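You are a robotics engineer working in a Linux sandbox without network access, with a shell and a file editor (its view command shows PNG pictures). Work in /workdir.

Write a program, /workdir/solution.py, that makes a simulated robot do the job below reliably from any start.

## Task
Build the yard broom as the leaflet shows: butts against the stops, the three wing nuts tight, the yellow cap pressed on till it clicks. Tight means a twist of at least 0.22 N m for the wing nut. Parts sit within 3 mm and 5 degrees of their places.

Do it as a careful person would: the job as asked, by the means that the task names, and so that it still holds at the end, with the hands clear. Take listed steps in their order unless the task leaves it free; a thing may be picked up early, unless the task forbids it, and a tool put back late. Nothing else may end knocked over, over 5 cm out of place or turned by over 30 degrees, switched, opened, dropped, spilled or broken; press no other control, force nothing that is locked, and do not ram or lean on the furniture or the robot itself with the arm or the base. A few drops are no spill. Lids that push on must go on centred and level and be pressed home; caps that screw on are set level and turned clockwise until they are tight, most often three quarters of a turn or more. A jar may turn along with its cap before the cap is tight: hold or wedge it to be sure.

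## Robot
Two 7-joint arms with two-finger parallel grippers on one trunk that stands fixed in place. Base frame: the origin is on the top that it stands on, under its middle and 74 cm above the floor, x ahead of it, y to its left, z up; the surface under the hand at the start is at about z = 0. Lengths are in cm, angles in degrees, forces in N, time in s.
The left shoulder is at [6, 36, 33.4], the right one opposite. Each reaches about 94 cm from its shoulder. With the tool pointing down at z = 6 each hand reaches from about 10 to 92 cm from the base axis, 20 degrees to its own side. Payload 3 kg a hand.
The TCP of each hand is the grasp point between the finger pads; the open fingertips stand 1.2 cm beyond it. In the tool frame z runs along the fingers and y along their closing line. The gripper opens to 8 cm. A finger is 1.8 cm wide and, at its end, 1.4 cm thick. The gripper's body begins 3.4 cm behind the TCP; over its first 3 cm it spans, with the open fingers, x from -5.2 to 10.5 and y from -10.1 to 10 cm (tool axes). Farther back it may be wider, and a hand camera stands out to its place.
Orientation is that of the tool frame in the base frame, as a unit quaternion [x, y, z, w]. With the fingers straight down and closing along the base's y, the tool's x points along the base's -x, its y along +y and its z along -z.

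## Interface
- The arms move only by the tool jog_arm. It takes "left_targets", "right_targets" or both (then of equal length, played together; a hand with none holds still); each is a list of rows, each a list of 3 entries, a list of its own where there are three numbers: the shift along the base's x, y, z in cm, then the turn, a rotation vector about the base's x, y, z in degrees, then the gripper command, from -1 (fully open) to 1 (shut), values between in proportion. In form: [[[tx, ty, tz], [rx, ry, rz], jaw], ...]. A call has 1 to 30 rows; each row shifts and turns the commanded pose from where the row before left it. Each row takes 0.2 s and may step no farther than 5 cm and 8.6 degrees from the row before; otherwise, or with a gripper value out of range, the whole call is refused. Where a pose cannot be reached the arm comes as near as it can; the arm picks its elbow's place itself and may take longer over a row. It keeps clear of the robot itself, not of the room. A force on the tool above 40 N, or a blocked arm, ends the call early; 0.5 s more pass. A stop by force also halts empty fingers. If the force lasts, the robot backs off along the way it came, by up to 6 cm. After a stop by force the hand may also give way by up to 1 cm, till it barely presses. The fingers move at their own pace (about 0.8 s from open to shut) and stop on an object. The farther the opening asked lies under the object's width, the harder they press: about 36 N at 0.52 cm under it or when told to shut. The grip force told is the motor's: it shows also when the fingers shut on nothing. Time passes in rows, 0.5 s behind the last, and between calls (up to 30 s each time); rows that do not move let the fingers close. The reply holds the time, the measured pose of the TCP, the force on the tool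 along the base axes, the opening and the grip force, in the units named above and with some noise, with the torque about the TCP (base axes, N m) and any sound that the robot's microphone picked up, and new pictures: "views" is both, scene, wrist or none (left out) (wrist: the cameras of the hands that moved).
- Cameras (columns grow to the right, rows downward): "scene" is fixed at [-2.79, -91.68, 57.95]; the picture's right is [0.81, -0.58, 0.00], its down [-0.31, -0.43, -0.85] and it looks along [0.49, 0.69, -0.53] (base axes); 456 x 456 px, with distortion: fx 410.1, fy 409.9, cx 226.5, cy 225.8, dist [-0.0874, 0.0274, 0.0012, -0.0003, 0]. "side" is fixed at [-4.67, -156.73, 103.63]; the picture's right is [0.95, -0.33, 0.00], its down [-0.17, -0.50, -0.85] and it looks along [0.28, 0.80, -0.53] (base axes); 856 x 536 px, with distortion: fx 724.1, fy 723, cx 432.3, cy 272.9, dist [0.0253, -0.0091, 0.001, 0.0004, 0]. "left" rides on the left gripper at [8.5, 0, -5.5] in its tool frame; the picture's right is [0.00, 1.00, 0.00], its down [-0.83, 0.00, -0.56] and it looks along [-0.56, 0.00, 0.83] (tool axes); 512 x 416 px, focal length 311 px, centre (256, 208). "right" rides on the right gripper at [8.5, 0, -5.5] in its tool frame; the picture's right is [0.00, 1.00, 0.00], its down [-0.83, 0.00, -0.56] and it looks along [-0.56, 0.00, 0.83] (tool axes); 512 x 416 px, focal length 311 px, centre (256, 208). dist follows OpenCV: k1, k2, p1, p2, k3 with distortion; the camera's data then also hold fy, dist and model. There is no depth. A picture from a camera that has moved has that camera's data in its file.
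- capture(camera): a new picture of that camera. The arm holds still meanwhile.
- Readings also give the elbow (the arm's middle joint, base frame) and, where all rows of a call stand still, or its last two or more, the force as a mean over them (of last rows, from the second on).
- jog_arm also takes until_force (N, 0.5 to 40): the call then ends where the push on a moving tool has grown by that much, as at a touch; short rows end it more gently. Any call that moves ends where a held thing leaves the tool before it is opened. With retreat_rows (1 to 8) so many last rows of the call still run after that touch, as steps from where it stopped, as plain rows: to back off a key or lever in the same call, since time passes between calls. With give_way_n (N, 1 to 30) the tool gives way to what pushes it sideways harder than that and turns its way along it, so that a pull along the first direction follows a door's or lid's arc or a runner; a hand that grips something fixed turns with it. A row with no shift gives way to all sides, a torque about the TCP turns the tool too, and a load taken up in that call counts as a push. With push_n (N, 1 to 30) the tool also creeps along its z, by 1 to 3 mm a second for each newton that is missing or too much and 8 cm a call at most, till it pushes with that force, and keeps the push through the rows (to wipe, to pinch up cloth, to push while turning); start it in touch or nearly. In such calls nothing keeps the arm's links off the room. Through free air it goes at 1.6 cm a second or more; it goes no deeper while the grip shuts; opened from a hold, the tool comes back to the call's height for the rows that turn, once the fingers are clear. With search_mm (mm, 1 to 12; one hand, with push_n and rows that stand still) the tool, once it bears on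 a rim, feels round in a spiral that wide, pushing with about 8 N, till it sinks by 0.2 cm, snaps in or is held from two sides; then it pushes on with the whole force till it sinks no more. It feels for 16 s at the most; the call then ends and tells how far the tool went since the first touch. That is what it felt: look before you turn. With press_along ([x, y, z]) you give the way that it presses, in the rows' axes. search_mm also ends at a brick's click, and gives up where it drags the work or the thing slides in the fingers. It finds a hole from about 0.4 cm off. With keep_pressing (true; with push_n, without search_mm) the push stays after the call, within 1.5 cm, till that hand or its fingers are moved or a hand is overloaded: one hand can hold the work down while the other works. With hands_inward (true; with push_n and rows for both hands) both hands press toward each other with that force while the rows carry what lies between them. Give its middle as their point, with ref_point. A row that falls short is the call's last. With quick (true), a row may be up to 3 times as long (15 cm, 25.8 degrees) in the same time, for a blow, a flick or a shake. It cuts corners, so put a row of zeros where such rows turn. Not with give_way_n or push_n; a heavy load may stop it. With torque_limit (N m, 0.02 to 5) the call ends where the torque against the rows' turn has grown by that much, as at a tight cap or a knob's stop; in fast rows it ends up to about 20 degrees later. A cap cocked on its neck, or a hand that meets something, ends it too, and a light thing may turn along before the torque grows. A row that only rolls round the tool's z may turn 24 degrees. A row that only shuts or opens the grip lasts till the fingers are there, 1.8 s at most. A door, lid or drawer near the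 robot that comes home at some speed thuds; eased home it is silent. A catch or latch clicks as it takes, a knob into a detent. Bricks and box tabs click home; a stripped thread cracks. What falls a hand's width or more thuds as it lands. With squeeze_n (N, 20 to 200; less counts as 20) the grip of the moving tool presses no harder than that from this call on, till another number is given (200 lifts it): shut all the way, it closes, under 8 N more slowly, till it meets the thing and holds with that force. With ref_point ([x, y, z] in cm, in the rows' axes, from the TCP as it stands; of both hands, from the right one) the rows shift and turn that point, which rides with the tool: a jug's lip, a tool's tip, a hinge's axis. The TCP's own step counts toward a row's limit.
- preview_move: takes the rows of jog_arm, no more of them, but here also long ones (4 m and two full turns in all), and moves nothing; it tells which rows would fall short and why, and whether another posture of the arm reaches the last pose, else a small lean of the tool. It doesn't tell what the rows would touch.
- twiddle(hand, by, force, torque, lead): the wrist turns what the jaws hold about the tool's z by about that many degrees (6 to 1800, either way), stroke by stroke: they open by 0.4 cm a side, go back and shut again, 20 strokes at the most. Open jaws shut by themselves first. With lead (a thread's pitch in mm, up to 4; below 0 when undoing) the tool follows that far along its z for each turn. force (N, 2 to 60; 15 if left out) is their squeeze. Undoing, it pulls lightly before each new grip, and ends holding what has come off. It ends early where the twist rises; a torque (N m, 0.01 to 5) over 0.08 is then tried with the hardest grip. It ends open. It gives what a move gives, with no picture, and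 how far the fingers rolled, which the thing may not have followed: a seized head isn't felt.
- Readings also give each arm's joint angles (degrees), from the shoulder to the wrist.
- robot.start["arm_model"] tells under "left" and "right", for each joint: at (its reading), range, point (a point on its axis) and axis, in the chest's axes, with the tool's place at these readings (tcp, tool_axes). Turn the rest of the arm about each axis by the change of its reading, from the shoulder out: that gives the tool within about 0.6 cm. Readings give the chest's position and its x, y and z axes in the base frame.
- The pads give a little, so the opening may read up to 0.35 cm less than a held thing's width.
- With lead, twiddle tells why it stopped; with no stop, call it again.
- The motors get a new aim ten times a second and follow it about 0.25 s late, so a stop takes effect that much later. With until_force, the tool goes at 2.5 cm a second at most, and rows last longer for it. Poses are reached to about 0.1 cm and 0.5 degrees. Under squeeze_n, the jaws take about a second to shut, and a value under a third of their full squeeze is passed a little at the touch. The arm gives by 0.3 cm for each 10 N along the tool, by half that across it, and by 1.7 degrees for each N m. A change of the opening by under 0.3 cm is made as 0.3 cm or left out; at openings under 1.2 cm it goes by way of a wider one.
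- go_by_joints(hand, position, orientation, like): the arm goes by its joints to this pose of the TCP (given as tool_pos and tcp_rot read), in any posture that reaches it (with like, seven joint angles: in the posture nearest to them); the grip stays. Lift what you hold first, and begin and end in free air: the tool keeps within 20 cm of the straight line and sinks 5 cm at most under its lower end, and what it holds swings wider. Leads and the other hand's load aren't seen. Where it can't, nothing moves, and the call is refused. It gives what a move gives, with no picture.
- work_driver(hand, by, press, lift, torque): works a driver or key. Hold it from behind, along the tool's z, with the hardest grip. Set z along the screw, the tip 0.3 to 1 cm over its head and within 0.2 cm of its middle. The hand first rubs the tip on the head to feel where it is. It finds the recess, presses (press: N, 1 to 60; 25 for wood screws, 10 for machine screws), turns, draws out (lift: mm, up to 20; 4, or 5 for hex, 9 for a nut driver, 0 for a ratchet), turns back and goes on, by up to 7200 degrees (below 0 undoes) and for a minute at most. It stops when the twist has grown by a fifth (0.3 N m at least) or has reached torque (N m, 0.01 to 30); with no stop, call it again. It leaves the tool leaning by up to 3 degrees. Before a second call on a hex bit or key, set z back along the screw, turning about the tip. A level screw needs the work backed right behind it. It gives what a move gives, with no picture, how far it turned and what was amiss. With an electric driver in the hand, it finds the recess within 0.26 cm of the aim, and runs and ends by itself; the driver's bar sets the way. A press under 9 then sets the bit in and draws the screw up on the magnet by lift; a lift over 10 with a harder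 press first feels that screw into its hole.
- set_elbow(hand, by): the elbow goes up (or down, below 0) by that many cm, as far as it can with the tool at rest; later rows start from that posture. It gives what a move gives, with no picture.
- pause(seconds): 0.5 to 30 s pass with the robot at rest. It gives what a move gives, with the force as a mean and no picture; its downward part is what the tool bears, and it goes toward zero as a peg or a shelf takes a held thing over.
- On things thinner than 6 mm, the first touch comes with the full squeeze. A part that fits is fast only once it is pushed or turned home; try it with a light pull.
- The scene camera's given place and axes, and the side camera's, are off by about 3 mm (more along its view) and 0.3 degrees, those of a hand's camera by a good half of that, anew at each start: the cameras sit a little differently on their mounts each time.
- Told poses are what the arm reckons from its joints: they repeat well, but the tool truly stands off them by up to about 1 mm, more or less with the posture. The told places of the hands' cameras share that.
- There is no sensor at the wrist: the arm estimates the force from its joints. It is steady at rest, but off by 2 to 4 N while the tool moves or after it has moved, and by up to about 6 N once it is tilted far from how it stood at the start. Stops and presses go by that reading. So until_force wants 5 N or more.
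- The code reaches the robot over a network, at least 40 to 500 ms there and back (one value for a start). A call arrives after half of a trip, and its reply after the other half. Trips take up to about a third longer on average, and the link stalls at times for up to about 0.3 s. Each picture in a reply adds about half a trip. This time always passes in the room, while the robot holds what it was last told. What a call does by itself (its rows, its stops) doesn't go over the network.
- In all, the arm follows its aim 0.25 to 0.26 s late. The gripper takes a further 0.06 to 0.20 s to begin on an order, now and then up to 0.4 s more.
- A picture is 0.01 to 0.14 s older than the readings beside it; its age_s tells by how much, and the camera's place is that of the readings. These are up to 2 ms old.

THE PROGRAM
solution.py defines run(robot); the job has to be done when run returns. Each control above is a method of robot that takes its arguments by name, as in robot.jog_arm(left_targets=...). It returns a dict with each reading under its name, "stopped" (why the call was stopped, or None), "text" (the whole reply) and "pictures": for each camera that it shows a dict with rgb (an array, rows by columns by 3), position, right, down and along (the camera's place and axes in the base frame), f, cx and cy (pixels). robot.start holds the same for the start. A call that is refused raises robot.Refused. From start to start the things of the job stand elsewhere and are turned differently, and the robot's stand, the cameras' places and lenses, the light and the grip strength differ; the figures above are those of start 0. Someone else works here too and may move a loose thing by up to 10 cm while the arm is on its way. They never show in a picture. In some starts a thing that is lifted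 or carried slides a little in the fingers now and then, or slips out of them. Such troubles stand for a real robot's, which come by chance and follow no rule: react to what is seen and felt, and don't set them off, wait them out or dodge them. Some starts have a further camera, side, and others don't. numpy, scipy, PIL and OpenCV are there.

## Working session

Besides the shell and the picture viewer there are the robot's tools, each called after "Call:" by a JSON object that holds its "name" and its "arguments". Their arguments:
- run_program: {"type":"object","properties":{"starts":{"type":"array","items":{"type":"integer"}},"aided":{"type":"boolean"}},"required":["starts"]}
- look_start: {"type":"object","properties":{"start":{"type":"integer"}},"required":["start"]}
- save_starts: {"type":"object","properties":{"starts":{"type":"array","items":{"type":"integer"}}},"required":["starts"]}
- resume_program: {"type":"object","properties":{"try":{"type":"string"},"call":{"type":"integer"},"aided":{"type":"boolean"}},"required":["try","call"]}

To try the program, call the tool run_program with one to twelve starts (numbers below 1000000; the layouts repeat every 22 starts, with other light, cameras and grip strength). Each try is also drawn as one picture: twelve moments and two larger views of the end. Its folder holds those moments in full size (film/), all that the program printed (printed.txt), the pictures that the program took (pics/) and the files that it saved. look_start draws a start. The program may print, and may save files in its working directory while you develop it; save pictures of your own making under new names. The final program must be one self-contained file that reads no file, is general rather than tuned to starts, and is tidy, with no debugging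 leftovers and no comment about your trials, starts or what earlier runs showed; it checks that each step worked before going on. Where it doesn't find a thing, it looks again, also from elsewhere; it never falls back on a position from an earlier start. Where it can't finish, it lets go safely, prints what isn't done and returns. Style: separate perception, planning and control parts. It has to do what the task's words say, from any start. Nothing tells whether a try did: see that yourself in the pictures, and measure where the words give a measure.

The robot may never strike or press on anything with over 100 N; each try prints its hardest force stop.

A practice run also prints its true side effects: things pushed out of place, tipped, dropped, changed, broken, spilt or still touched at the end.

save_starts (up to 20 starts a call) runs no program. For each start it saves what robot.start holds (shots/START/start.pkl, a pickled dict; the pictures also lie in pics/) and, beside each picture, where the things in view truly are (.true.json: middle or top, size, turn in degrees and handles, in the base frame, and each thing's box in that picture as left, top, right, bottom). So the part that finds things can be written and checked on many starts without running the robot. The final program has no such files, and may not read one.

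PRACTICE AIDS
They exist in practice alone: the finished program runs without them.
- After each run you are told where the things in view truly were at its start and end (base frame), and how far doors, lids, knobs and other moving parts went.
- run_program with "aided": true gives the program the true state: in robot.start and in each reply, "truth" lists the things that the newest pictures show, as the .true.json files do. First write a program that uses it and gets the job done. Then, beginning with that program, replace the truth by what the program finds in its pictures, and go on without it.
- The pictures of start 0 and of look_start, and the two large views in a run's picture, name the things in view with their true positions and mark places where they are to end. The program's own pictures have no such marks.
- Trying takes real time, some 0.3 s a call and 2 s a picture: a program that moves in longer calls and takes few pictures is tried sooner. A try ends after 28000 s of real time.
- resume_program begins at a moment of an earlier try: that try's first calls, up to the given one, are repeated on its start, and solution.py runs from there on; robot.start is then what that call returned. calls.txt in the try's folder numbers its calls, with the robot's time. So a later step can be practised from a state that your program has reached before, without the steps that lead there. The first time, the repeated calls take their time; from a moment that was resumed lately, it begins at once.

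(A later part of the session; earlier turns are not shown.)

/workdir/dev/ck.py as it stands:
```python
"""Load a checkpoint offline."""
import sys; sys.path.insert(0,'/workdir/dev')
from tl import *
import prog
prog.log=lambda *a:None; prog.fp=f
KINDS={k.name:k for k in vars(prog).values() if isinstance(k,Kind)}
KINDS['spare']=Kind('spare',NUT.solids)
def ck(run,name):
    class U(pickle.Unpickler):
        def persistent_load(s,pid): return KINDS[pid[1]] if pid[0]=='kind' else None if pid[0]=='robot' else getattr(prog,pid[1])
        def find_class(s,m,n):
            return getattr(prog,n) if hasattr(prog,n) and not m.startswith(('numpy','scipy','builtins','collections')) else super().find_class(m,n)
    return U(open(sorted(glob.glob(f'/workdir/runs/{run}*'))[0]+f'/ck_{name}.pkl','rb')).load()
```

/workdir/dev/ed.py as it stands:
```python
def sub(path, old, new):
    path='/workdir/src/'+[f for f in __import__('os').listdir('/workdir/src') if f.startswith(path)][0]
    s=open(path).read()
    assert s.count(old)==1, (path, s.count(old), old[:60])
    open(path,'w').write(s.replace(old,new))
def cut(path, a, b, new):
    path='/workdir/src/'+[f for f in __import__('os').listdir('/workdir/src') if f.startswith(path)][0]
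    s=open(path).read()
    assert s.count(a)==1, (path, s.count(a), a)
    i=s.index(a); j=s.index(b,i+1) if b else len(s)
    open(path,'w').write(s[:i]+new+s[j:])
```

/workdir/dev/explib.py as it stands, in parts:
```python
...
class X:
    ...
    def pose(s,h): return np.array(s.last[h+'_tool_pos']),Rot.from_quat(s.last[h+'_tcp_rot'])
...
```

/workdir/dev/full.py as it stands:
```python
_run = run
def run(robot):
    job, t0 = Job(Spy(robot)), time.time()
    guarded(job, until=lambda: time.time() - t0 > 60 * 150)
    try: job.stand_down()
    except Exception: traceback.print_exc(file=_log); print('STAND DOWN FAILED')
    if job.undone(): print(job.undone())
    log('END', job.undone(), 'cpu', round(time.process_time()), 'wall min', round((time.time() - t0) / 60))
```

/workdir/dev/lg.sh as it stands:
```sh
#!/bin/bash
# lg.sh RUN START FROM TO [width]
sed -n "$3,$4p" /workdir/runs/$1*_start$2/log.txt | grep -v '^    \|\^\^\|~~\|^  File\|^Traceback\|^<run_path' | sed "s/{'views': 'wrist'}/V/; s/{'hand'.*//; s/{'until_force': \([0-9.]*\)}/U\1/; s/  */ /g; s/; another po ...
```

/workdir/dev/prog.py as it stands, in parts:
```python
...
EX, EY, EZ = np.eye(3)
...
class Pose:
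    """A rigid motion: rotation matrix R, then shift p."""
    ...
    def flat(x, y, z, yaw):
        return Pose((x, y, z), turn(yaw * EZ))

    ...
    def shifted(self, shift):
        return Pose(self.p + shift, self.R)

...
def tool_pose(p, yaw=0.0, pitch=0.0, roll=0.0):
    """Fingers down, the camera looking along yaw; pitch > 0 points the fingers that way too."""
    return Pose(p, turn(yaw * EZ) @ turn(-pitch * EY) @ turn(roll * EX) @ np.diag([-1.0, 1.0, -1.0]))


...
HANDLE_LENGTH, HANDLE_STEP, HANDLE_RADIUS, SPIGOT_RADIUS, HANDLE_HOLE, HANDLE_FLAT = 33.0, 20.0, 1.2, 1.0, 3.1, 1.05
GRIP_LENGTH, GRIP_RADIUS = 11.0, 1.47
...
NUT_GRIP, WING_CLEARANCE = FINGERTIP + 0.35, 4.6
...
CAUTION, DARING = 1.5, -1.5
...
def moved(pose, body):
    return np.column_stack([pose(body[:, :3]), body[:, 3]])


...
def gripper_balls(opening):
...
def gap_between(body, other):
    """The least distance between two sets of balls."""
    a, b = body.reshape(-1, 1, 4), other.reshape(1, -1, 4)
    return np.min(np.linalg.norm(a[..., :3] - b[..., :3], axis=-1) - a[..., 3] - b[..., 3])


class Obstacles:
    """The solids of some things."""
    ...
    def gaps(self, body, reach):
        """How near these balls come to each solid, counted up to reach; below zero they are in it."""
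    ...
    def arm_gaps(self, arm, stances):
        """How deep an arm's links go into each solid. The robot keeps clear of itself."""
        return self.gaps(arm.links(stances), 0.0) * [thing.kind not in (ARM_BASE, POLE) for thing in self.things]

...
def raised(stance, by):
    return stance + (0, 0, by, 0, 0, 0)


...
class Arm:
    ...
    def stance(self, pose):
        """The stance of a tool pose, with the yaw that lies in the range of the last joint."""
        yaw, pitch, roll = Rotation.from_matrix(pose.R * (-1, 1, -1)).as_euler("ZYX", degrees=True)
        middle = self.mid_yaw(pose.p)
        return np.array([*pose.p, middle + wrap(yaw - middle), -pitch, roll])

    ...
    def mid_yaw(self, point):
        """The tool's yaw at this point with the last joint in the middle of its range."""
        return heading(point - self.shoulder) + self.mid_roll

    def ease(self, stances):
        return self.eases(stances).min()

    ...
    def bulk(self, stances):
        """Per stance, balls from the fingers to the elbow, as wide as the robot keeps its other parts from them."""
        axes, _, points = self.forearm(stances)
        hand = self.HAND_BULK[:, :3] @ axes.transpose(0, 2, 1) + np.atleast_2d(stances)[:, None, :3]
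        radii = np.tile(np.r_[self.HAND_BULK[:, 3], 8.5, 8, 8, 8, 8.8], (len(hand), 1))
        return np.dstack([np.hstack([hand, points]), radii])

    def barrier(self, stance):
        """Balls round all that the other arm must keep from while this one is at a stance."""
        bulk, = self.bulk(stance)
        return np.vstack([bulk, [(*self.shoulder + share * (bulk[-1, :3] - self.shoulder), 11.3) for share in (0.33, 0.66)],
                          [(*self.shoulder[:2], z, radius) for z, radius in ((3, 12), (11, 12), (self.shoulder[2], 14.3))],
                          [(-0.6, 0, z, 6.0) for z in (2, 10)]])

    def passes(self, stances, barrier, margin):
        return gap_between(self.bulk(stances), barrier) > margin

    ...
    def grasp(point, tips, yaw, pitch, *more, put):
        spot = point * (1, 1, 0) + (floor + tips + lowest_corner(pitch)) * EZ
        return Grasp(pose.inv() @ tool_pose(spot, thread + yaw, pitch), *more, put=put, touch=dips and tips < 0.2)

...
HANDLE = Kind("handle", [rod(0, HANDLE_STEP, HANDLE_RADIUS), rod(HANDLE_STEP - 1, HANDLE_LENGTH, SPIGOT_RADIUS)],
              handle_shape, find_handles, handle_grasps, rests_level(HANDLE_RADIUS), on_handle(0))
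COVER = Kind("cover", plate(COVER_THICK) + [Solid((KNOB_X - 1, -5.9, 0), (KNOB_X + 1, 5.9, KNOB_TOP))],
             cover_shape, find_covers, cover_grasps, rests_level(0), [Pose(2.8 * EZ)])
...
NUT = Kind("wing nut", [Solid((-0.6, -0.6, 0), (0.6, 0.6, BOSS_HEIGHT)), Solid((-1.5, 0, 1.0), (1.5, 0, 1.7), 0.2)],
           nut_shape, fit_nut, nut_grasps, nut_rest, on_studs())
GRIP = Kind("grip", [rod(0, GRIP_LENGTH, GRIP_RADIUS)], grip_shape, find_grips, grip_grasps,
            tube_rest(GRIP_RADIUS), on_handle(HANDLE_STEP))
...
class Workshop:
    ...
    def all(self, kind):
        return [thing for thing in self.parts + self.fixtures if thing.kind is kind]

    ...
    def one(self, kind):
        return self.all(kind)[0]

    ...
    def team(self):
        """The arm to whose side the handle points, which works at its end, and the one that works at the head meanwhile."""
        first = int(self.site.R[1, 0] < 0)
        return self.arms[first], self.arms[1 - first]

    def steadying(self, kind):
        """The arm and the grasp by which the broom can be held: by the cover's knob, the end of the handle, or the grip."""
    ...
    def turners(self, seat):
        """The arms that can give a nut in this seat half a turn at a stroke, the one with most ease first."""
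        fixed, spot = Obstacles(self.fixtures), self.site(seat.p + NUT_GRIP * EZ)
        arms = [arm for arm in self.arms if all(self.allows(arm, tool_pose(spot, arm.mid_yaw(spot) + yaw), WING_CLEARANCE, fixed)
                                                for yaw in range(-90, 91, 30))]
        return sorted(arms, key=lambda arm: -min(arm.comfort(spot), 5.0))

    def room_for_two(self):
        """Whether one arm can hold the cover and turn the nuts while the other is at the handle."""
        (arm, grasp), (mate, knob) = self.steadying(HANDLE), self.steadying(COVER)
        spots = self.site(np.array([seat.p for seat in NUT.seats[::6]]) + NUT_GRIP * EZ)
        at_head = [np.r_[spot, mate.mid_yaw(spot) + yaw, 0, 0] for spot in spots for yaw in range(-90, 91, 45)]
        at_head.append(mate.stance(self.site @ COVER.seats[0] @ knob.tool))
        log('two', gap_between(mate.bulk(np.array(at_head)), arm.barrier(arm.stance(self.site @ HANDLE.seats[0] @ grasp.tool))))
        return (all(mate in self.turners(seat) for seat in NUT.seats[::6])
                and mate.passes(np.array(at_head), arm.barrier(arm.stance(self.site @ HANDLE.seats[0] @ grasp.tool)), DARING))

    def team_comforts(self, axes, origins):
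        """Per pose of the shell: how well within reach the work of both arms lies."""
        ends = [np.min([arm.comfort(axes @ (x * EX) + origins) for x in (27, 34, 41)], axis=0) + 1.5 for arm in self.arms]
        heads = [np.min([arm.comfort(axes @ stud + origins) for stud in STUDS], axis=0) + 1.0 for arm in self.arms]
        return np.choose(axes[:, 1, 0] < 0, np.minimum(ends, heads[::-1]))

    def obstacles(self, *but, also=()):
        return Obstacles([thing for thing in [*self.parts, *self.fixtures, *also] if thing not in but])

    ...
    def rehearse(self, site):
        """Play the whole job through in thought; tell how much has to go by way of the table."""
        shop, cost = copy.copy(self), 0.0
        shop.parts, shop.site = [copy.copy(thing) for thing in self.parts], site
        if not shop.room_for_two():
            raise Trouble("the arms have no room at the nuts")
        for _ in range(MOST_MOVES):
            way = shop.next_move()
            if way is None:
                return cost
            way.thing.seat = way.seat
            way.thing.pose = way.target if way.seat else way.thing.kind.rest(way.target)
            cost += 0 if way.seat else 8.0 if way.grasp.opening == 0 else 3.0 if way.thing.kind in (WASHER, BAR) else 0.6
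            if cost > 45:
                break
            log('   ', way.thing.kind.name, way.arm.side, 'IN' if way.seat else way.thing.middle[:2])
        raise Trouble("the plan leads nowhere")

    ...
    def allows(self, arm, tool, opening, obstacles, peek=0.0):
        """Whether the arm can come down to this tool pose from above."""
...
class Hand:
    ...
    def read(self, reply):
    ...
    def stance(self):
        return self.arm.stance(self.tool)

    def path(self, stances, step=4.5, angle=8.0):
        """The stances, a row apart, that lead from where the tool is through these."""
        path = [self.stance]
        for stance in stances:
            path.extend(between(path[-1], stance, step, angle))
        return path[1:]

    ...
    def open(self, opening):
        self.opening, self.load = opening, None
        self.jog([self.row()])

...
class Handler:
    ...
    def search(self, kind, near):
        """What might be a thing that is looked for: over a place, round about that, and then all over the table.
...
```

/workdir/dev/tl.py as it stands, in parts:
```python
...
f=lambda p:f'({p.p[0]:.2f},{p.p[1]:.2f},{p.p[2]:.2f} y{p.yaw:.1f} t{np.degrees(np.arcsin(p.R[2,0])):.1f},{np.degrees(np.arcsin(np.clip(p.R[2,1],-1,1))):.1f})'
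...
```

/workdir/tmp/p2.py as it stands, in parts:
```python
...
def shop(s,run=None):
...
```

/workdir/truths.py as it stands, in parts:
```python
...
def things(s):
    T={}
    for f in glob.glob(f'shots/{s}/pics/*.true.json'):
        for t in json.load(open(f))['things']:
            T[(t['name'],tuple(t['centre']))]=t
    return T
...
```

```bash
cd /workdir; N=$(grep -n "^TROUBLE the grip slipped" runs/049_start122/log.txt | head -1 | cut -d: -f1); bash dev/lg.sh 049 122 $((N-22)) $((N+110)) 175
```

```text
NEXT grip left IN [ 40.4 -25.62 1.57 14.33 -0. 0. ] [53.05 31.85 1.75 53.64 -0. 0. ] (49.49,27.01,1.65 y53.6 t0.0,0.0)
 #1629 2755.0 L3 [34.95 4.47 11.35] [160.2 0.2 -0.2] F[ 0.5 -1.9 -1. ] Mz-0.03 w4.56 e-0 
 #1630 2756.4 L3 [35.49 1.14 11.07] [-176.6 -0.1 0. ] F[ 1.4 -1. 0. ] Mz-0.16 w4.56 e-0 
 #1631 2757.7 L3 [36.09 -2.27 10.81] [-152.5 0.4 -0.1] F[ 1.3 -0.5 -0.9] Mz0.04 w4.56 e-1 
 #1632 2759.0 L3 [36.61 -5.62 10.45] [-128.6 -0.2 0.4] F[ 1.9 -0.9 -1.4] Mz0.15 w4.56 e-1 
 #1633 2760.4 L3 [37.28 -8.95 10.15] [-104.7 0.1 -0.1] F[ 0.7 0.5 -2.6] Mz-0.05 w4.56 e-2 
 #1634 2761.8 L3 [ 37.94 -12.29 9.78] [-81.2 -0.2 0.3] F[ 2.4 1.2 -1. ] Mz0.14 w4.56 e-4 
 #1635 2763.1 L3 [ 38.45 -15.77 9.56] [-57.1 0.1 -0.1] F[ 0.1 -0.9 -0.9] Mz0.01 w4.56 e-5 
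 #1636 2764.4 L3 [ 39.05 -18.95 9.16] [-33.5 0.1 -0.2] F[ 0.7 -0.4 -2.9] Mz0.04 w4.56 e-6 
 #1637 2765.9 go_by_joints L0 [ 39.05 -18.93 9.2 ] [-33.2 -0. -0.3] F[ 1.2 -0.7 -3.2] Mz-0.12 w4.56 e-1 
 #1638 2767.2 L3 [ 39.67 -22.37 8.86] [-9.5 0.1 0.4] F[ 0.4 -0.3 -0.1] Mz0.1 w4.56 e-2 
 #1639 2768.8 L3 [ 40.2 -25.7 8.56] [14.4 -0.1 -0.6] F[ 1.3 0.2 -1.7] Mz0.1 w4.56 e-3 
 #1640 2769.7 L1 [ 40.24 -25.71 8.54] [14.2 0. 0.3] F[ 0.3 -0.8 -1.7] Mz0.02 w4.56 e-3 
 #1641 2770.7 L1 [ 40.24 -25.73 8.54] [14.2 0. 0.3] F[ 0.3 -0.8 -1.7] Mz0.02 w4.56 e-3 V 
refit grip (34.59,-27.10,1.47 y14.3 t0.0,0.0) -> (34.68,-26.99,1.48 y14.7 t0.0,0.0) 0.92 1.0
 #1642 2772.1 L2 [ 40.43 -25.55 4.62] [14.6 0.2 -0.1] F[ 2.7 -1.5 -3. ] Mz-0.09 w4.56 e-3 
 #1643 2774.6 L9 [ 40.41 -25.57 1.48] [14.5 0.2 -0.1] F[ 2.5 -0.9 -0.7] Mz0.06 w4.56 e-3 U8.0 
 #1644 2776.5 L1 [ 40.4 -25.57 1.5 ] [14.5 0.2 -0.1] F[ 2.5 -1.2 -0.7] Mz0.07 w2.89 e-3 
width 2.89 expected 2.94
 #1645 2777.4 L1 [ 40.4 -25.57 1.49] [14.5 0.2 -0.1] F[ 2.5 -0.9 -0.6] Mz0.09 w2.89 e-3 V 
in hand grip [ 0.06 0.01 -0.14] [-0. -0.67 -0.1 ] 0.9 1.0
 #1646 2779.2 L4 [ 40.44 -25.58 8.56] [14.5 0.2 -0.1] F[ 0.5 -2.5 -2.9] Mz-0.07 w0.0 e-3 stopped in row 4 (left hand): the held thing left the tool; the commanded pose is now 
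TROUBLE the grip slipped out of the fingers
 #1647 2780.1 L1 [ 40.44 -25.59 8.55] [14.5 0.2 -0.1] F[ 0.4 -2.5 -2.9] Mz-0.08 w0.0 e-3 
 #1648 2781.2 L1 [ 40.44 -25.59 8.55] [14.5 0.2 -0.1] F[ 0.4 -2.5 -3. ] Mz-0.12 w1.19 e-3 
 #1649 2782.7 L4 [ 40.4 -25.56 15.61] [14.5 0.1 -0.1] F[ 2.9 -1.3 -1.7] Mz-0.03 w1.19 e-2 
 #1650 2783.7 R1 [ 26.45 -60.47 42.07] [-49.8 -0.2 0.2] F[-0.1 -1.1 1.9] Mz-0.13 w5.78 e2 
 #1651 2784.8 R1 [ 26.45 -60.47 42.06] [-49.8 -0.2 0.2] F[ 0. -1.1 1.7] Mz-0.13 w6.99 e2 
 #1653 2786.4 L3 [ 41.4 -16.79 18.53] [12.4 0.3 -0.6] F[ 1.7 -1.3 -1.7] Mz0.03 w1.19 e-2 
 #1654 2787.7 L3 [42.94 -3.6 22.96] [ 9.5 -0.2 0. ] F[ 0.5 -1.2 -2.5] Mz0.12 w1.19 e-1 
 #1655 2789.1 L3 [44.52 9.57 27.34] [6. 0.4 0.3] F[ 1. -3.4 -2.1] Mz0.05 w1.19 e2 
 #1656 2790.7 go_by_joints L0 [44.52 9.58 27.34] [6.1 0.3 0.4] F[ 1.7 -1.3 -1.4] Mz0.03 w1.19 e-0 
 #1657 2792.0 L3 [45.98 22.82 31.7 ] [ 2.9 0.2 -0.3] F[ 1.5 -3. -2.5] Mz0.02 w1.19 e2 
 #1658 2793.2 go_by_joints L0 [45.99 22.84 31.69] [ 2.9 0.2 -0.1] F[ 0.8 -2.1 -1.5] Mz0.04 w1.19 e-0 
 #1659 2794.6 L3 [47.54 35.97 36.2 ] [-0. -0.1 -0.5] F[ 0.5 -2.2 -2.8] Mz-0.01 w1.19 e3 
 #1660 2795.8 go_by_joints L0 [47.54 35.94 36.21] [-0. -0.2 -0.3] F[ 0.8 -1.8 -2.3] Mz-0.01 w1.19 e0 
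 #1661 2796.7 L1 [47.54 35.95 36.22] [ 0.1 -0.2 -0.3] F[ 0.9 -1.8 -2.4] Mz-0.03 w1.19 e0 
 #1663 2800.3 R11 [ 45.31 -28.56 27.91] [-30. -20.1 -0.2] F[-0.8 -0.7 1.8] Mz-0.09 w7.99 e5 
 #1664 2802.6 go_by_joints R0 [ 45.29 -28.57 27.93] [-30.1 -19.9 -0.2] F[0.1 0.2 0.1] Mz-0.16 w7.99 e-1 
 #1665 2803.5 R1 [ 45.28 -28.57 27.94] [-30.1 -19.9 -0.2] F[0.2 0.1 0.1] Mz-0.16 w7.99 e-1 V 
found grip (32.58,-22.28,1.47 y12.3 t0.0,0.0)
NEXT grip left IN [ 38.44 -21. 1.57 12.26 -0. 0. ] [53.05 31.85 1.75 53.64 -0. 0. ] (49.49,27.01,1.65 y53.6 t0.0,0.0)
 #1667 2807.4 R11 [ 26.56 -60.38 42.07] [-49.8 -0.4 0.2] F[-0.9 -0.4 -0.7] Mz-0.12 w7.99 e-14 
 #1668 2809.4 go_by_joints R0 [ 26.53 -60.37 42.07] [-49.8 -0.6 0.2] F[0. 0.6 1.4] Mz-0.17 w7.99 e2 
 #1670 2811.4 L3 [46.26 27.79 32.22] [1.6 0.2 0.1] F[ 0.6 0.8 -3.1] Mz0.03 w4.59 e-2 
 #1671 2812.6 go_by_joints L0 [46.23 27.81 32.2 ] [ 1.5 0.2 -0.1] F[ 1.1 -0.3 -3.6] Mz0.01 w4.59 e-1 
 #1672 2814.7 L3 [44.27 15.56 26.38] [ 4.6 -0.3 -0.1] F[ 3.6 -1. -0.7] Mz0.08 w4.59 e-2 
 #1673 2815.9 go_by_joints L0 [44.29 15.59 26.41] [ 4.6 -0.3 -0.1] F[ 2.8 -1. -1. ] Mz0.08 w4.59 e-0 
 #1674 2817.4 L3 [42.27 3.36 20.4 ] [ 7. -0.2 -0.1] F[ 1.7 0. -0.5] Mz-0.02 w4.59 e0 
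 #1675 2818.9 L3 [40.24 -8.78 14.5 ] [ 9.4 0.1 -0.1] F[ 2.8 1.7 -2.1] Mz0.07 w4.59 e2 
 #1676 2820.4 L3 [ 38.37 -21.05 8.47] [12.3 -0.1 0.1] F[ 0.1 -0.7 0.5] Mz0.04 w4.59 e3 
 #1677 2822.1 L1 [ 38.3 -21.18 8.57] [12.3 -0.1 0. ] F[ 0.2 -0.1 -0.6] Mz0.1 w4.59 e3 
 #1678 2823.0 L1 [ 38.3 -21.18 8.58] [12.3 -0.1 0. ] F[ 0.2 -0.1 -0.5] Mz0.08 w4.59 e3 V 
refit grip (32.58,-22.28,1.47 y12.3 t0.0,0.0) -> (32.65,-22.18,1.47 y12.6 t0.0,0.0) 0.94 1.0
 #1679 2824.3 L2 [ 38.43 -20.96 4.7 ] [12.9 0.2 -0.1] F[ 2.9 1.3 -1.5] Mz0.13 w4.59 e3 
 #1680 2827.0 L10 [ 38.35 -20.91 1.49] [12.9 0.3 -0. ] F[ 0.3 -2.3 0. ] Mz0.05 w4.59 e3 U8.0 
 #1681 2828.9 L1 [ 38.35 -20.91 1.51] [12.9 0.3 -0. ] F[ 0.3 -2.3 0.3] Mz0.07 w2.92 e3 
width 2.92 expected 2.94
 #1682 2829.8 L1 [ 38.35 -20.91 1.51] [12.9 0.3 -0. ] F[ 0.5 -2.5 0. ] Mz0.06 w2.92 e3 V 
in hand grip [ 0.06 0. -0.13] [-0. -0.57 0.08] 0.93 1.0
 #1683 2831.5 L4 [ 38.33 -20.87 8.54] [12.9 0.3 -0.2] F[ 2. -0.3 -1.4] Mz0.04 w2.92 e3 
TROUBLE the left hand has no clear way
 #1684 2834.1 L1 [ 38.33 -20.89 8.52] [12.9 0.3 -0.2] F[ 2. -0.2 -1.4] Mz0.02 w2.92 e3 
 #1685 2835.6 L4 [ 38.28 -20.92 15.46] [12.9 0.3 -0.2] F[ 0.3 -1. -2.7] Mz-0.09 w2.92 e2 
 #1686 2836.6 R1 [ 26.54 -60.34 42.07] [-49.8 -0.6 0.2] F[-0.1 -1.7 0. ] Mz-0.05 w7.99 e2 
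 #1687 2837.5 R1 [ 26.54 -60.35 42.07] [-49.8 -0.6 0.2] F[-0.1 -1.7 0.1] Mz-0.06 w7.99 e2 
 #1689 2839.1 L3 [ 38.42 -20.98 8.56] [12.9 -0.2 0. ] F[ 0.5 1. -1.6] Mz0.08 w2.92 e3 
 #1690 2840.0 L1 [ 38.34 -20.87 8.66] [12.4 -0.2 0. ] F[ 0.9 0.1 -2.3] Mz0.03 w2.92 e3 
 #1691 2841.3 L3 [ 38.31 -20.96 3.04] [12.4 0.4 0.1] F[ 0.6 -3.3 -0.8] Mz0.01 w2.92 e3 
 #1692 2843.5 L7 [ 38.36 -21. 1.62] [12.4 0.4 0.1] F[ 2.5 -0.6 -1.3] Mz0.0 w2.92 e3 U6.0 
 #1693 2844.7 L1 [ 38.36 -21. 1.6 ] [12.9 0.2 0.1] F[ 2.4 0.1 -1. ] Mz0.04 w4.62 e3 
 #1694 2846.2 L4 [ 38.28 -20.94 8.58] [12.7 0.3 0.2] F[ 0.7 -1. -1.6] Mz-0.21 w4.62 e2 
 #1695 2847.1 L1 [ 38.3 -20.97 8.57] [12.9 0.2 0.1] F[ 0.7 -0.9 -1.5] Mz-0.18 w4.62 e2 V 
refit grip (32.65,-22.18,1.47 y12.6 t0.0,0.0) -> (32.75,-22.67,1.47 y12.5 t0.0,0.0) 0.93 1.0
NEXT grip left IN [ 38.6 -21.38 1.57 12.46 -0. 0. ] [53.05 31.85 1.75 53.64 -0. 0. ] (49.49,27.01,1.65 y53.6 t0.0,0.0)
 #1697 2848.8 L3 [ 38.47 -21.45 8.55] [12.4 0.2 0.1] F[ 1.6 -0.8 -0.9] Mz-0.08 w4.62 e2 
 #1698 2849.8 L1 [ 38.47 -21.44 8.55] [12.4 0.2 0.1] F[ 1.6 -0.8 -0.9] Mz-0.08 w4.62 e2 V 
refit grip (32.75,-22.67,1.47 y12.5 t0.0,0.0) -> (32.72,-22.71,1.47 y12.5 t0.0,0.0) 0.96 1.0
 #1699 2851.1 L2 [ 38.48 -21.53 4.63] [12.4 -0.2 -0.1] F[ 0.8 -0.4 -4.3] Mz-0.14 w4.62 e3 
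 #1700 2853.6 L9 [ 38.46 -21.46 1.47] [12.4 -0.2 -0.1] F[ 1.9 -2. -0.9] Mz0.05 w4.62 e3 U8.0 
 #1701 2854.9 L1 [ 38.47 -21.47 1.5 ] [12.3 -0.2 -0.1] F[ 2. -2. -1.1] Mz0.06 w2.89 e3 
width 2.89 expected 2.94
 #1702 2855.9 L1 [ 38.47 -21.47 1.5 ] [12.3 -0.2 -0.1] F[ 1.9 -1.7 -0.1] Mz0.07 w2.89 e3 V 
in hand grip [ 0.01 -0. -0.11] [-0. -1.11 -0.12] 0.95 1.0
 #1703 2857.6 L4 [ 38.48 -21.43 8.5 ] [12.4 -0.2 0. ] F[ 0.9 -1.2 -1.2] Mz-0.17 w2.89 e2 
TROUBLE the left hand has no clear way
```

```bash
cd /workdir; export OMP_NUM_THREADS=1 OPENBLAS_NUM_THREADS=1; nohup nice -n 19 python3 dev/fuzz.py 100 200 frozen > fuzz/a.txt 2>&1 &
cd /workdir; cat > tmp/t4.py <<'E'
import sys; sys.path.insert(0,'/workdir/dev')
from ck import *
j=ck('049_start122','fail'); w=j.shop; L,R=w.arms
print('site',f(w.site),'planned',f(w.planned),[(t.kind.name,t.pose.p.round(1)) for t in w.fixtures[4:]])
h=w.one(HANDLE).pose
for x in (20,26,33,35,38,40.2,42):
  for aside in (-2,0,2):
    tool=h@Pose((x,aside,0))@tool_pose((0,0,.1),0); st=L.stance(tool); ob=w.obstacles(w.one(GRIP))
    g=ob.gaps(moved(tool.shifted(4*EZ),gripper_balls(2.9)),3); ag=ob.arm_gaps(L,np.array([raised(st,4),raised(st,7),raised(st,12)]))
    print(x,aside,st[:4].round(0),'ease %.1f'%L.ease(raised(st,4)),'hand %.1f %s'%(g.min(),ob.things[g.argmin()].kind.name),'arm %.1f %s'%(ag.min(),ob.things[ag.argmin()].kind.name))
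E
python3 tmp/t4.py; grep "^site" runs/049_start122/log.txt
```

```text
site (36.98,10.03,0.00 y53.6 t0.0,0.0) planned (37.00,10.00,0.00 y54.0 t0.0,0.0) [('tray', array([53. ,  4.5, -0. ])), ('leaflet', array([ 66.5, -15.8,  -0. ])), ('wall', array([ 0. , 53.3,  0. ])), ('other work', array([ -0. , -62.1,  -0. ]))]
20 -2 [51. 26.  2. 53.] ease 7.2 hand 1.7 handle arm 0.0 washer
20 0 [50. 27.  2. 53.] ease 7.2 hand 2.0 handle arm 0.0 washer
20 2 [48. 28.  2. 53.] ease 7.2 hand 1.7 handle arm 0.0 washer
26 -2 [55. 31.  2. 53.] ease 7.2 hand 1.9 handle arm 0.0 washer
26 0 [53. 32.  2. 53.] ease 7.2 hand 2.2 handle arm 0.0 washer
26 2 [52. 33.  2. 53.] ease 7.2 hand 1.9 handle arm 0.0 washer
33 -2 [59. 36.  2. 53.] ease 7.2 hand 1.9 handle arm 0.0 washer
33 0 [57. 37.  2. 53.] ease 7.2 hand 2.2 handle arm 0.0 washer
33 2 [56. 39.  2. 53.] ease 7.2 hand 1.9 handle arm 0.0 washer
35 -2 [60. 38.  2. 53.] ease 7.2 hand 2.4 handle arm 0.0 washer
35 0 [59. 39.  2. 53.] ease 7.2 hand 2.7 handle arm 0.0 washer
35 2 [57. 40.  2. 53.] ease 7.2 hand 2.4 handle arm 0.0 washer
38 -2 [62. 40.  2. 53.] ease 7.2 hand 3.0 washer arm 0.0 washer
38 0 [60. 41.  2. 53.] ease 7.2 hand 3.0 washer arm -0.3 wall
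38 2 [59. 43.  2. 53.] ease 7.2 hand 2.8 wall arm -0.8 wall
40.2 -2 [63. 42.  2. 53.] ease 7.2 hand 3.0 washer arm -0.6 wall
40.2 0 [62. 43.  2. 53.] ease 7.2 hand 2.2 wall arm -1.2 wall
40.2 2 [60. 44.  2. 53.] ease 7.2 hand 1.0 wall arm -2.1 wall
42 -2 [64. 43.  2. 53.] ease 7.2 hand 2.0 wall arm -1.5 wall
42 0 [63. 45.  2. 53.] ease 7.2 hand 0.8 wall arm -2.4 wall
42 2 [61. 46.  2. 53.] ease 7.2 hand -0.4 wall arm -3.4 wall
site (37.00,10.00,0.00 y54.0 t0.0,0.0) -5.3 0.7
site (35.00,2.00,0.00 y-86.0 t0.0,0.0) -4.8 1.8
site (32.00,8.00,0.00 y54.0 t0.0,0.0) -4.7 1.9
```

```bash
cd /workdir; cat > tmp/ed1.py <<'E'
import sys; sys.path.insert(0,'/workdir/dev')
from ed import *
cut('p40','    def room_for_two(self):','    def team_comforts','''    def room_for_two(self):
        """Whether one arm can work at the handle, and beyond its end, while the other holds the cover and turns the nuts."""
        (arm, grasp), (mate, knob), fixed = self.steadying(HANDLE), self.steadying(COVER), Obstacles(self.fixtures)
        handle, seats = self.site @ HANDLE.seats[0], NUT.seats[::6]
        beyond = [handle @ tool_pose((HANDLE_LENGTH + 8.2, aside, 0.1), 0) for aside in (-2.5, 2.5)]
        at_head = [np.r_[spot, mate.mid_yaw(spot) + yaw, 0, 0]
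                   for spot in (self.site(seat.p + NUT_GRIP * EZ) for seat in seats) for yaw in range(-90, 91, 45)]
        at_head.append(mate.stance(self.site @ COVER.seats[0] @ knob.tool))
        return (all(mate in self.turners(seat) for seat in seats)
                and all(self.allows(arm, tool, 2 * GRIP_RADIUS, fixed) for tool in beyond)
                and mate.passes(np.array(at_head), arm.barrier(arm.stance(handle @ grasp.tool)), DARING))

''')
sub('p40','the arms have no room at the nuts','there is no room for both arms')
E
python3 tmp/ed1.py; python3 build.py full.py; cat > tmp/p9.py <<'E'
import sys; sys.path.insert(0,'/workdir/dev'); sys.path.insert(0,'/workdir/tmp')
from p2 import *
prog.log=lambda *a:None
import re
SITES=eval(re.search(r'SITES=(.*)',open('/workdir/dev/fuzz.py').read()).group(1))
for s,(x,y,yaw) in SITES.items():
    w=shop(s,sorted(glob.glob(f'/workdir/runs/04?_start{s}/shop.pkl'))[-1]); w.site=Pose.flat(x,y,0,yaw)
    print(s%22,(x,y,yaw),w.room_for_two(),end='; ')
E
python3 tmp/p9.py; echo; for s in 111 102 113 115 120 123 117 106; do echo "== $s"; grep -n -B4 "^TROUBLE" runs/049_start$s/log.txt | grep -v "^--" | grep -v "^[0-9]*-  #" | grep -v "^[0-9]*-  File\|^[0-9]*-    " | cut -c1-170; done
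```

```text
10 (43, -17, -34) False; 0 (34, 8, 54) False; 1 (40, 26, 94) True; 2 (41, 8, 94) True; 3 (37, 16, 90) True; 4 (41, 16, 94) True; 5 (33, 10, 74) True; 6 (36, -2, -62) True; 7 (33, -4, -62) False; 8 (41, 16, 98) True; 9 (39, 16, 86) True; 11 (32, 6, 66) False; 12 (37, 10, 50) False; 13 (42, 16, 90) True; 14 (39, 16, 90) True; 15 (39, 2, -54) True; 16 (40, 26, 90) True; 17 (42, 18, 102) True; 18 (40, 18, 94) True; 19 (40, 16, 94) True; 20 (40, 26, 94) True; 21 (42, 16, 98) True; 
== 111
560-width 2.32 expected 2.4
562:TROUBLE the handle slipped out of the fingers
653:TROUBLE the left hand has no clear way
827-width 3.36 expected 3.4
829:TROUBLE the wing nut slipped out of the fingers
890-refit wing nut (19.87,14.49,0.00 y-157.6 t0.0,0.0) -> (19.82,14.37,0.70 y-165.0 t-0.0,90.0) 0.61 0.73
891:TROUBLE the wing nut does not lie as it did
921-NEXT wing nut right aside [ 19.48  15.63   1.28 104.99  -0.     0.  ] [18.1  12.39  1.28 74.99 -0.    0.  ] (17.77,11.13,0.70 y165.0 t-0.0,90.0)
924-refit wing nut (19.82,14.37,0.70 y-165.0 t-0.0,90.0) -> (19.79,14.47,1.05 y-162.9 t-0.0,61.0) 0.57 0.79
925:TROUBLE the wing nut does not lie as it did
1017-refit wing nut (20.29,11.66,0.00 y-131.8 t0.0,0.0) -> (21.58,12.36,0.00 y-113.5 t0.0,0.0) 0.04 0.08
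1018:TROUBLE the wing nut is not where it was
1261-stud [ 0.1  -0.05  0.39] 1.0 1.0
1264-in hand wing nut [ 0.31 -0.02  0.01] [-0.    0.05  0.04] 0.65 0.5
1265:TROUBLE the wing nut has slid in the fingers
1688-width 1.98 expected 2.0
1691-refit grip (38.67,46.47,1.65 y91.0 t0.0,0.0) -> (38.65,46.82,1.65 y90.5 t0.0,0.0) 0.42 0.22
1692:TROUBLE the grip is not where it was
1772-width 1.98 expected 2.0
1775-refit grip (38.73,46.57,1.65 y90.8 t0.0,0.0) -> (38.69,46.82,1.65 y90.4 t0.0,0.0) 0.36 0.11
1776:TROUBLE the grip is not where it was
== 102
630-refit handle (16.19,73.06,1.20 y-29.8 t0.0,0.0) -> (16.34,73.32,1.20 y-30.0 t0.0,0.0) 0.0 0.0
631:TROUBLE the handle is not where it was
1399-NEXT grip left IN [  69.68   51.37    1.57 -164.31   -0.      0.  ] [41.1  43.12  1.75 89.8  -0.    0.  ] (41.07,37.12,1.65 y89.8 t0.0,0.0)
1402-refit grip (75.46,52.99,1.47 y-164.3 t0.0,0.0) -> (75.38,52.91,1.47 y-164.5 t0.0,0.0) 0.42 0.33
1403:TROUBLE the grip is not where it was
1445-NEXT grip left IN [ 43.96  30.99   8.22 -89.23  -1.86   0.05] [41.1  43.12  1.75 89.8  -0.    0.  ] (41.07,37.12,1.65 y89.8 t0.0,0.0)
1448-refit grip (43.88,36.99,8.31 y-89.2 t-1.9,0.1) -> (44.46,37.26,8.30 y-90.8 t-1.9,0.1) 0.32 0.05
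1449:TROUBLE the grip is not where it was
== 113
823-width 1.22 expected 2.7774361303166817
824:TROUBLE the fingers missed the wing nut
== 115
1136-width 0.0 expected 1.4
1137:TROUBLE the fingers missed the wing nut
== 120
1164-width 0.0 expected 2.9215835578814087
1165:TROUBLE the fingers missed the wing nut
1211-refit wing nut (59.55,14.17,0.70 y-9.0 t-0.0,90.0) -> (59.55,14.04,1.05 y-9.5 t-0.0,61.0) 0.72 0.78
1212:TROUBLE the wing nut does not lie as it did
1250-width 0.84 expected 2.579940680401833
1251:TROUBLE the fingers missed the wing nut
== 123
371-width 1.97 expected 2.1
373-in hand bundle [-0.04  0.01  0.05] [-0.   -0.19  0.08] 0.65 0.5
375:TROUBLE the bundle slipped out of the fingers
725-width 0.83 expected 0.9
727:TROUBLE the wing nut slipped out of the fingers
894-depth -0.45655158840200993
896:TROUBLE the wing nut does not go on its stud
== 117
439-cpu 109 wall 15
440-NEXT bundle left IN [ 46.23 -27.     1.74 -89.59   1.    -0.01] [  24.89    8.14    2.1  -244.4    -0.      0.  ] (30.72,-4.04,1.50 y115.6 t0.0,0.0)
443:TROUBLE the left arm was held up: out of reach
1200-refit wing nut (63.07,32.29,0.70 y68.4 t-0.0,90.0) -> (63.14,32.33,0.70 y64.6 t-0.0,90.0) 0.82 0.79
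1201:TROUBLE the left hand has no clear way
== 106
688-refit washer (56.00,18.00,0.20 y-14.2 t0.0,0.0) -> (55.94,18.03,0.20 y-14.2 t0.0,0.0) 0.98 0.96
689-NEXT washer right IN [ 55.94  18.03   1.32 -14.19  -0.     0.  ] [27.37 21.45  4.62 90.01 -0.    0.  ] (27.37,21.45,3.50 y90.0 t0.0,0.0)
692:TROUBLE the right hand has no clear way
```

```bash
cd /workdir; cat > tmp/p10.py <<'E'
import sys; sys.path.insert(0,'/workdir/dev'); sys.path.insert(0,'/workdir/tmp')
from p2 import *
prog.log=lambda *a:None
for s,(x,y,yaw) in {98:(43,-17,-34),76:(43,-17,-32),88:(34,8,54),95:(33,-4,-62),51:(32,-4,-66),99:(32,6,66),100:(37,10,50)}.items():
    w=shop(s,sorted(glob.glob(f'/workdir/runs/04?_start{s}/shop.pkl'))[-1]); w.site=Pose.flat(x,y,0,yaw)
    A=w.team()[0]; h=w.site@HANDLE.seats[0]; ob=Obstacles(w.fixtures); print('L',s%22,(x,y,yaw))
    for p in ((40.2,0,.1),(41.2,0,.1),(39,2,4),(39,-2,4),(41.2,2.5,.1),(41.2,-2.5,.1)):
        tool=h@tool_pose(p,0); st=A.stance(tool); way=np.array([st,raised(st,7)])
        g=ob.gaps(moved(tool,gripper_balls(2.9)),3); ag=ob.arm_gaps(A,way)
        print('   ',p,w.allows(A,tool,2.9,ob),'ease %.1f'%A.ease(way),'hand %.1f %s'%(g.min(),ob.things[g.argmin()].kind.name),'arm %.1f %s'%(ag.min(),ob.things[ag.argmin()].kind.name),'self %.1f'%gap_between(A.bulk(way),w.barriers[A]))
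E
python3 tmp/p10.py; cat fuzz/a.txt | cut -d'|' -f1 | tr '\n' ';'
```

```text
L 10 (43, -17, -34)
    (40.2, 0, 0.1) False ease 6.0 hand 2.4 other work arm -0.4 other work self 48.7
    (41.2, 0, 0.1) False ease 5.1 hand 1.8 other work arm -0.8 other work self 48.5
    (39, 2, 4) True ease 6.5 hand 2.5 wall arm 0.0 robot self 48.9
    (39, -2, 4) False ease 7.2 hand 1.4 other work arm -1.0 other work self 50.2
    (41.2, 2.5, 0.1) False ease 3.9 hand 0.4 wall arm 0.0 robot self 47.6
    (41.2, -2.5, 0.1) False ease 6.4 hand -0.3 other work arm -2.4 other work self 49.4
L 10 (43, -17, -32)
    (40.2, 0, 0.1) True ease 5.3 hand 2.1 wall arm 0.0 robot self 48.2
    (41.2, 0, 0.1) False ease 4.4 hand 1.2 wall arm -0.1 other work self 48.0
    (39, 2, 4) True ease 5.8 hand 2.0 wall arm 0.0 robot self 48.4
    (39, -2, 4) False ease 7.2 hand 2.2 other work arm -0.2 other work self 49.7
    (41.2, 2.5, 0.1) False ease 3.2 hand -0.1 wall arm 0.0 robot self 47.0
    (41.2, -2.5, 0.1) False ease 5.6 hand 0.6 other work arm -1.7 other work self 48.9
L 0 (34, 8, 54)
    (40.2, 0, 0.1) False ease 7.2 hand 3.0 robot arm -1.2 wall self 49.4
    (41.2, 0, 0.1) False ease 7.2 hand 2.6 wall arm -1.6 wall self 49.9
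    (39, 2, 4) False ease 7.2 hand 3.0 robot arm -1.0 wall self 48.8
    (39, -2, 4) False ease 7.2 hand 3.0 robot arm -0.1 wall self 48.9
    (41.2, 2.5, 0.1) False ease 7.2 hand 1.1 wall arm -2.2 wall self 49.8
    (41.2, -2.5, 0.1) False ease 7.2 hand 3.0 robot arm -0.9 wall self 50.0
L 7 (33, -4, -62)
    (40.2, 0, 0.1) False ease 7.2 hand 3.0 robot arm -0.3 other work self 46.0
    (41.2, 0, 0.1) False ease 7.2 hand 3.0 robot arm -0.9 other work self 46.7
    (39, 2, 4) True ease 7.2 hand 3.0 robot arm 0.0 robot self 46.6
    (39, -2, 4) True ease 7.2 hand 3.0 robot arm 0.0 robot self 45.3
    (41.2, 2.5, 0.1) False ease 7.2 hand 3.0 robot arm -0.1 other work self 47.4
    (41.2, -2.5, 0.1) False ease 7.2 hand 2.6 other work arm -1.6 other work self 46.0
L 7 (32, -4, -66)
    (40.2, 0, 0.1) False ease 7.2 hand 3.0 robot arm -1.1 other work self 44.3
    (41.2, 0, 0.1) False ease 7.2 hand 2.9 other work arm -1.7 other work self 45.1
    (39, 2, 4) True ease 7.2 hand 3.0 robot arm 0.0 robot self 45.1
    (39, -2, 4) False ease 7.2 hand 3.0 robot arm -0.7 other work self 43.5
    (41.2, 2.5, 0.1) False ease 7.2 hand 3.0 robot arm -1.1 other work self 46.1
    (41.2, -2.5, 0.1) False ease 7.2 hand 1.9 other work arm -2.5 other work self 44.1
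L 11 (32, 6, 66)
    (40.2, 0, 0.1) False ease 7.2 hand 3.0 wall arm -1.9 wall self 45.4
    (41.2, 0, 0.1) False ease 7.2 hand 2.0 wall arm -2.3 wall self 46.3
    (39, 2, 4) False ease 7.2 hand 3.0 robot arm -1.1 wall self 44.6
    (39, -2, 4) False ease 7.2 hand 3.0 robot arm -0.6 wall self 46.2
    (41.2, 2.5, 0.1) False ease 7.2 hand 1.0 wall arm -2.8 wall self 45.3
    (41.2, -2.5, 0.1) False ease 7.2 hand 3.0 robot arm -1.8 wall self 47.1
L 12 (37, 10, 50)
    (40.2, 0, 0.1) False ease 7.2 hand 3.0 robot arm -0.9 wall self 51.2
    (41.2, 0, 0.1) False ease 7.2 hand 2.4 wall arm -1.2 wall self 51.5
    (39, 2, 4) False ease 7.2 hand 2.8 wall arm -0.8 wall self 50.4
    (39, -2, 4) True ease 7.2 hand 3.0 robot arm 0.0 robot self 50.4
    (41.2, 2.5, 0.1) False ease 7.2 hand 0.8 wall arm -2.1 wall self 51.8
    (41.2, -2.5, 0.1) False ease 7.2 hand 3.0 robot arm -0.5 wall self 51.2
100 L6 ok 13s 29 ;101 L7 ok 18s 32 ;
```

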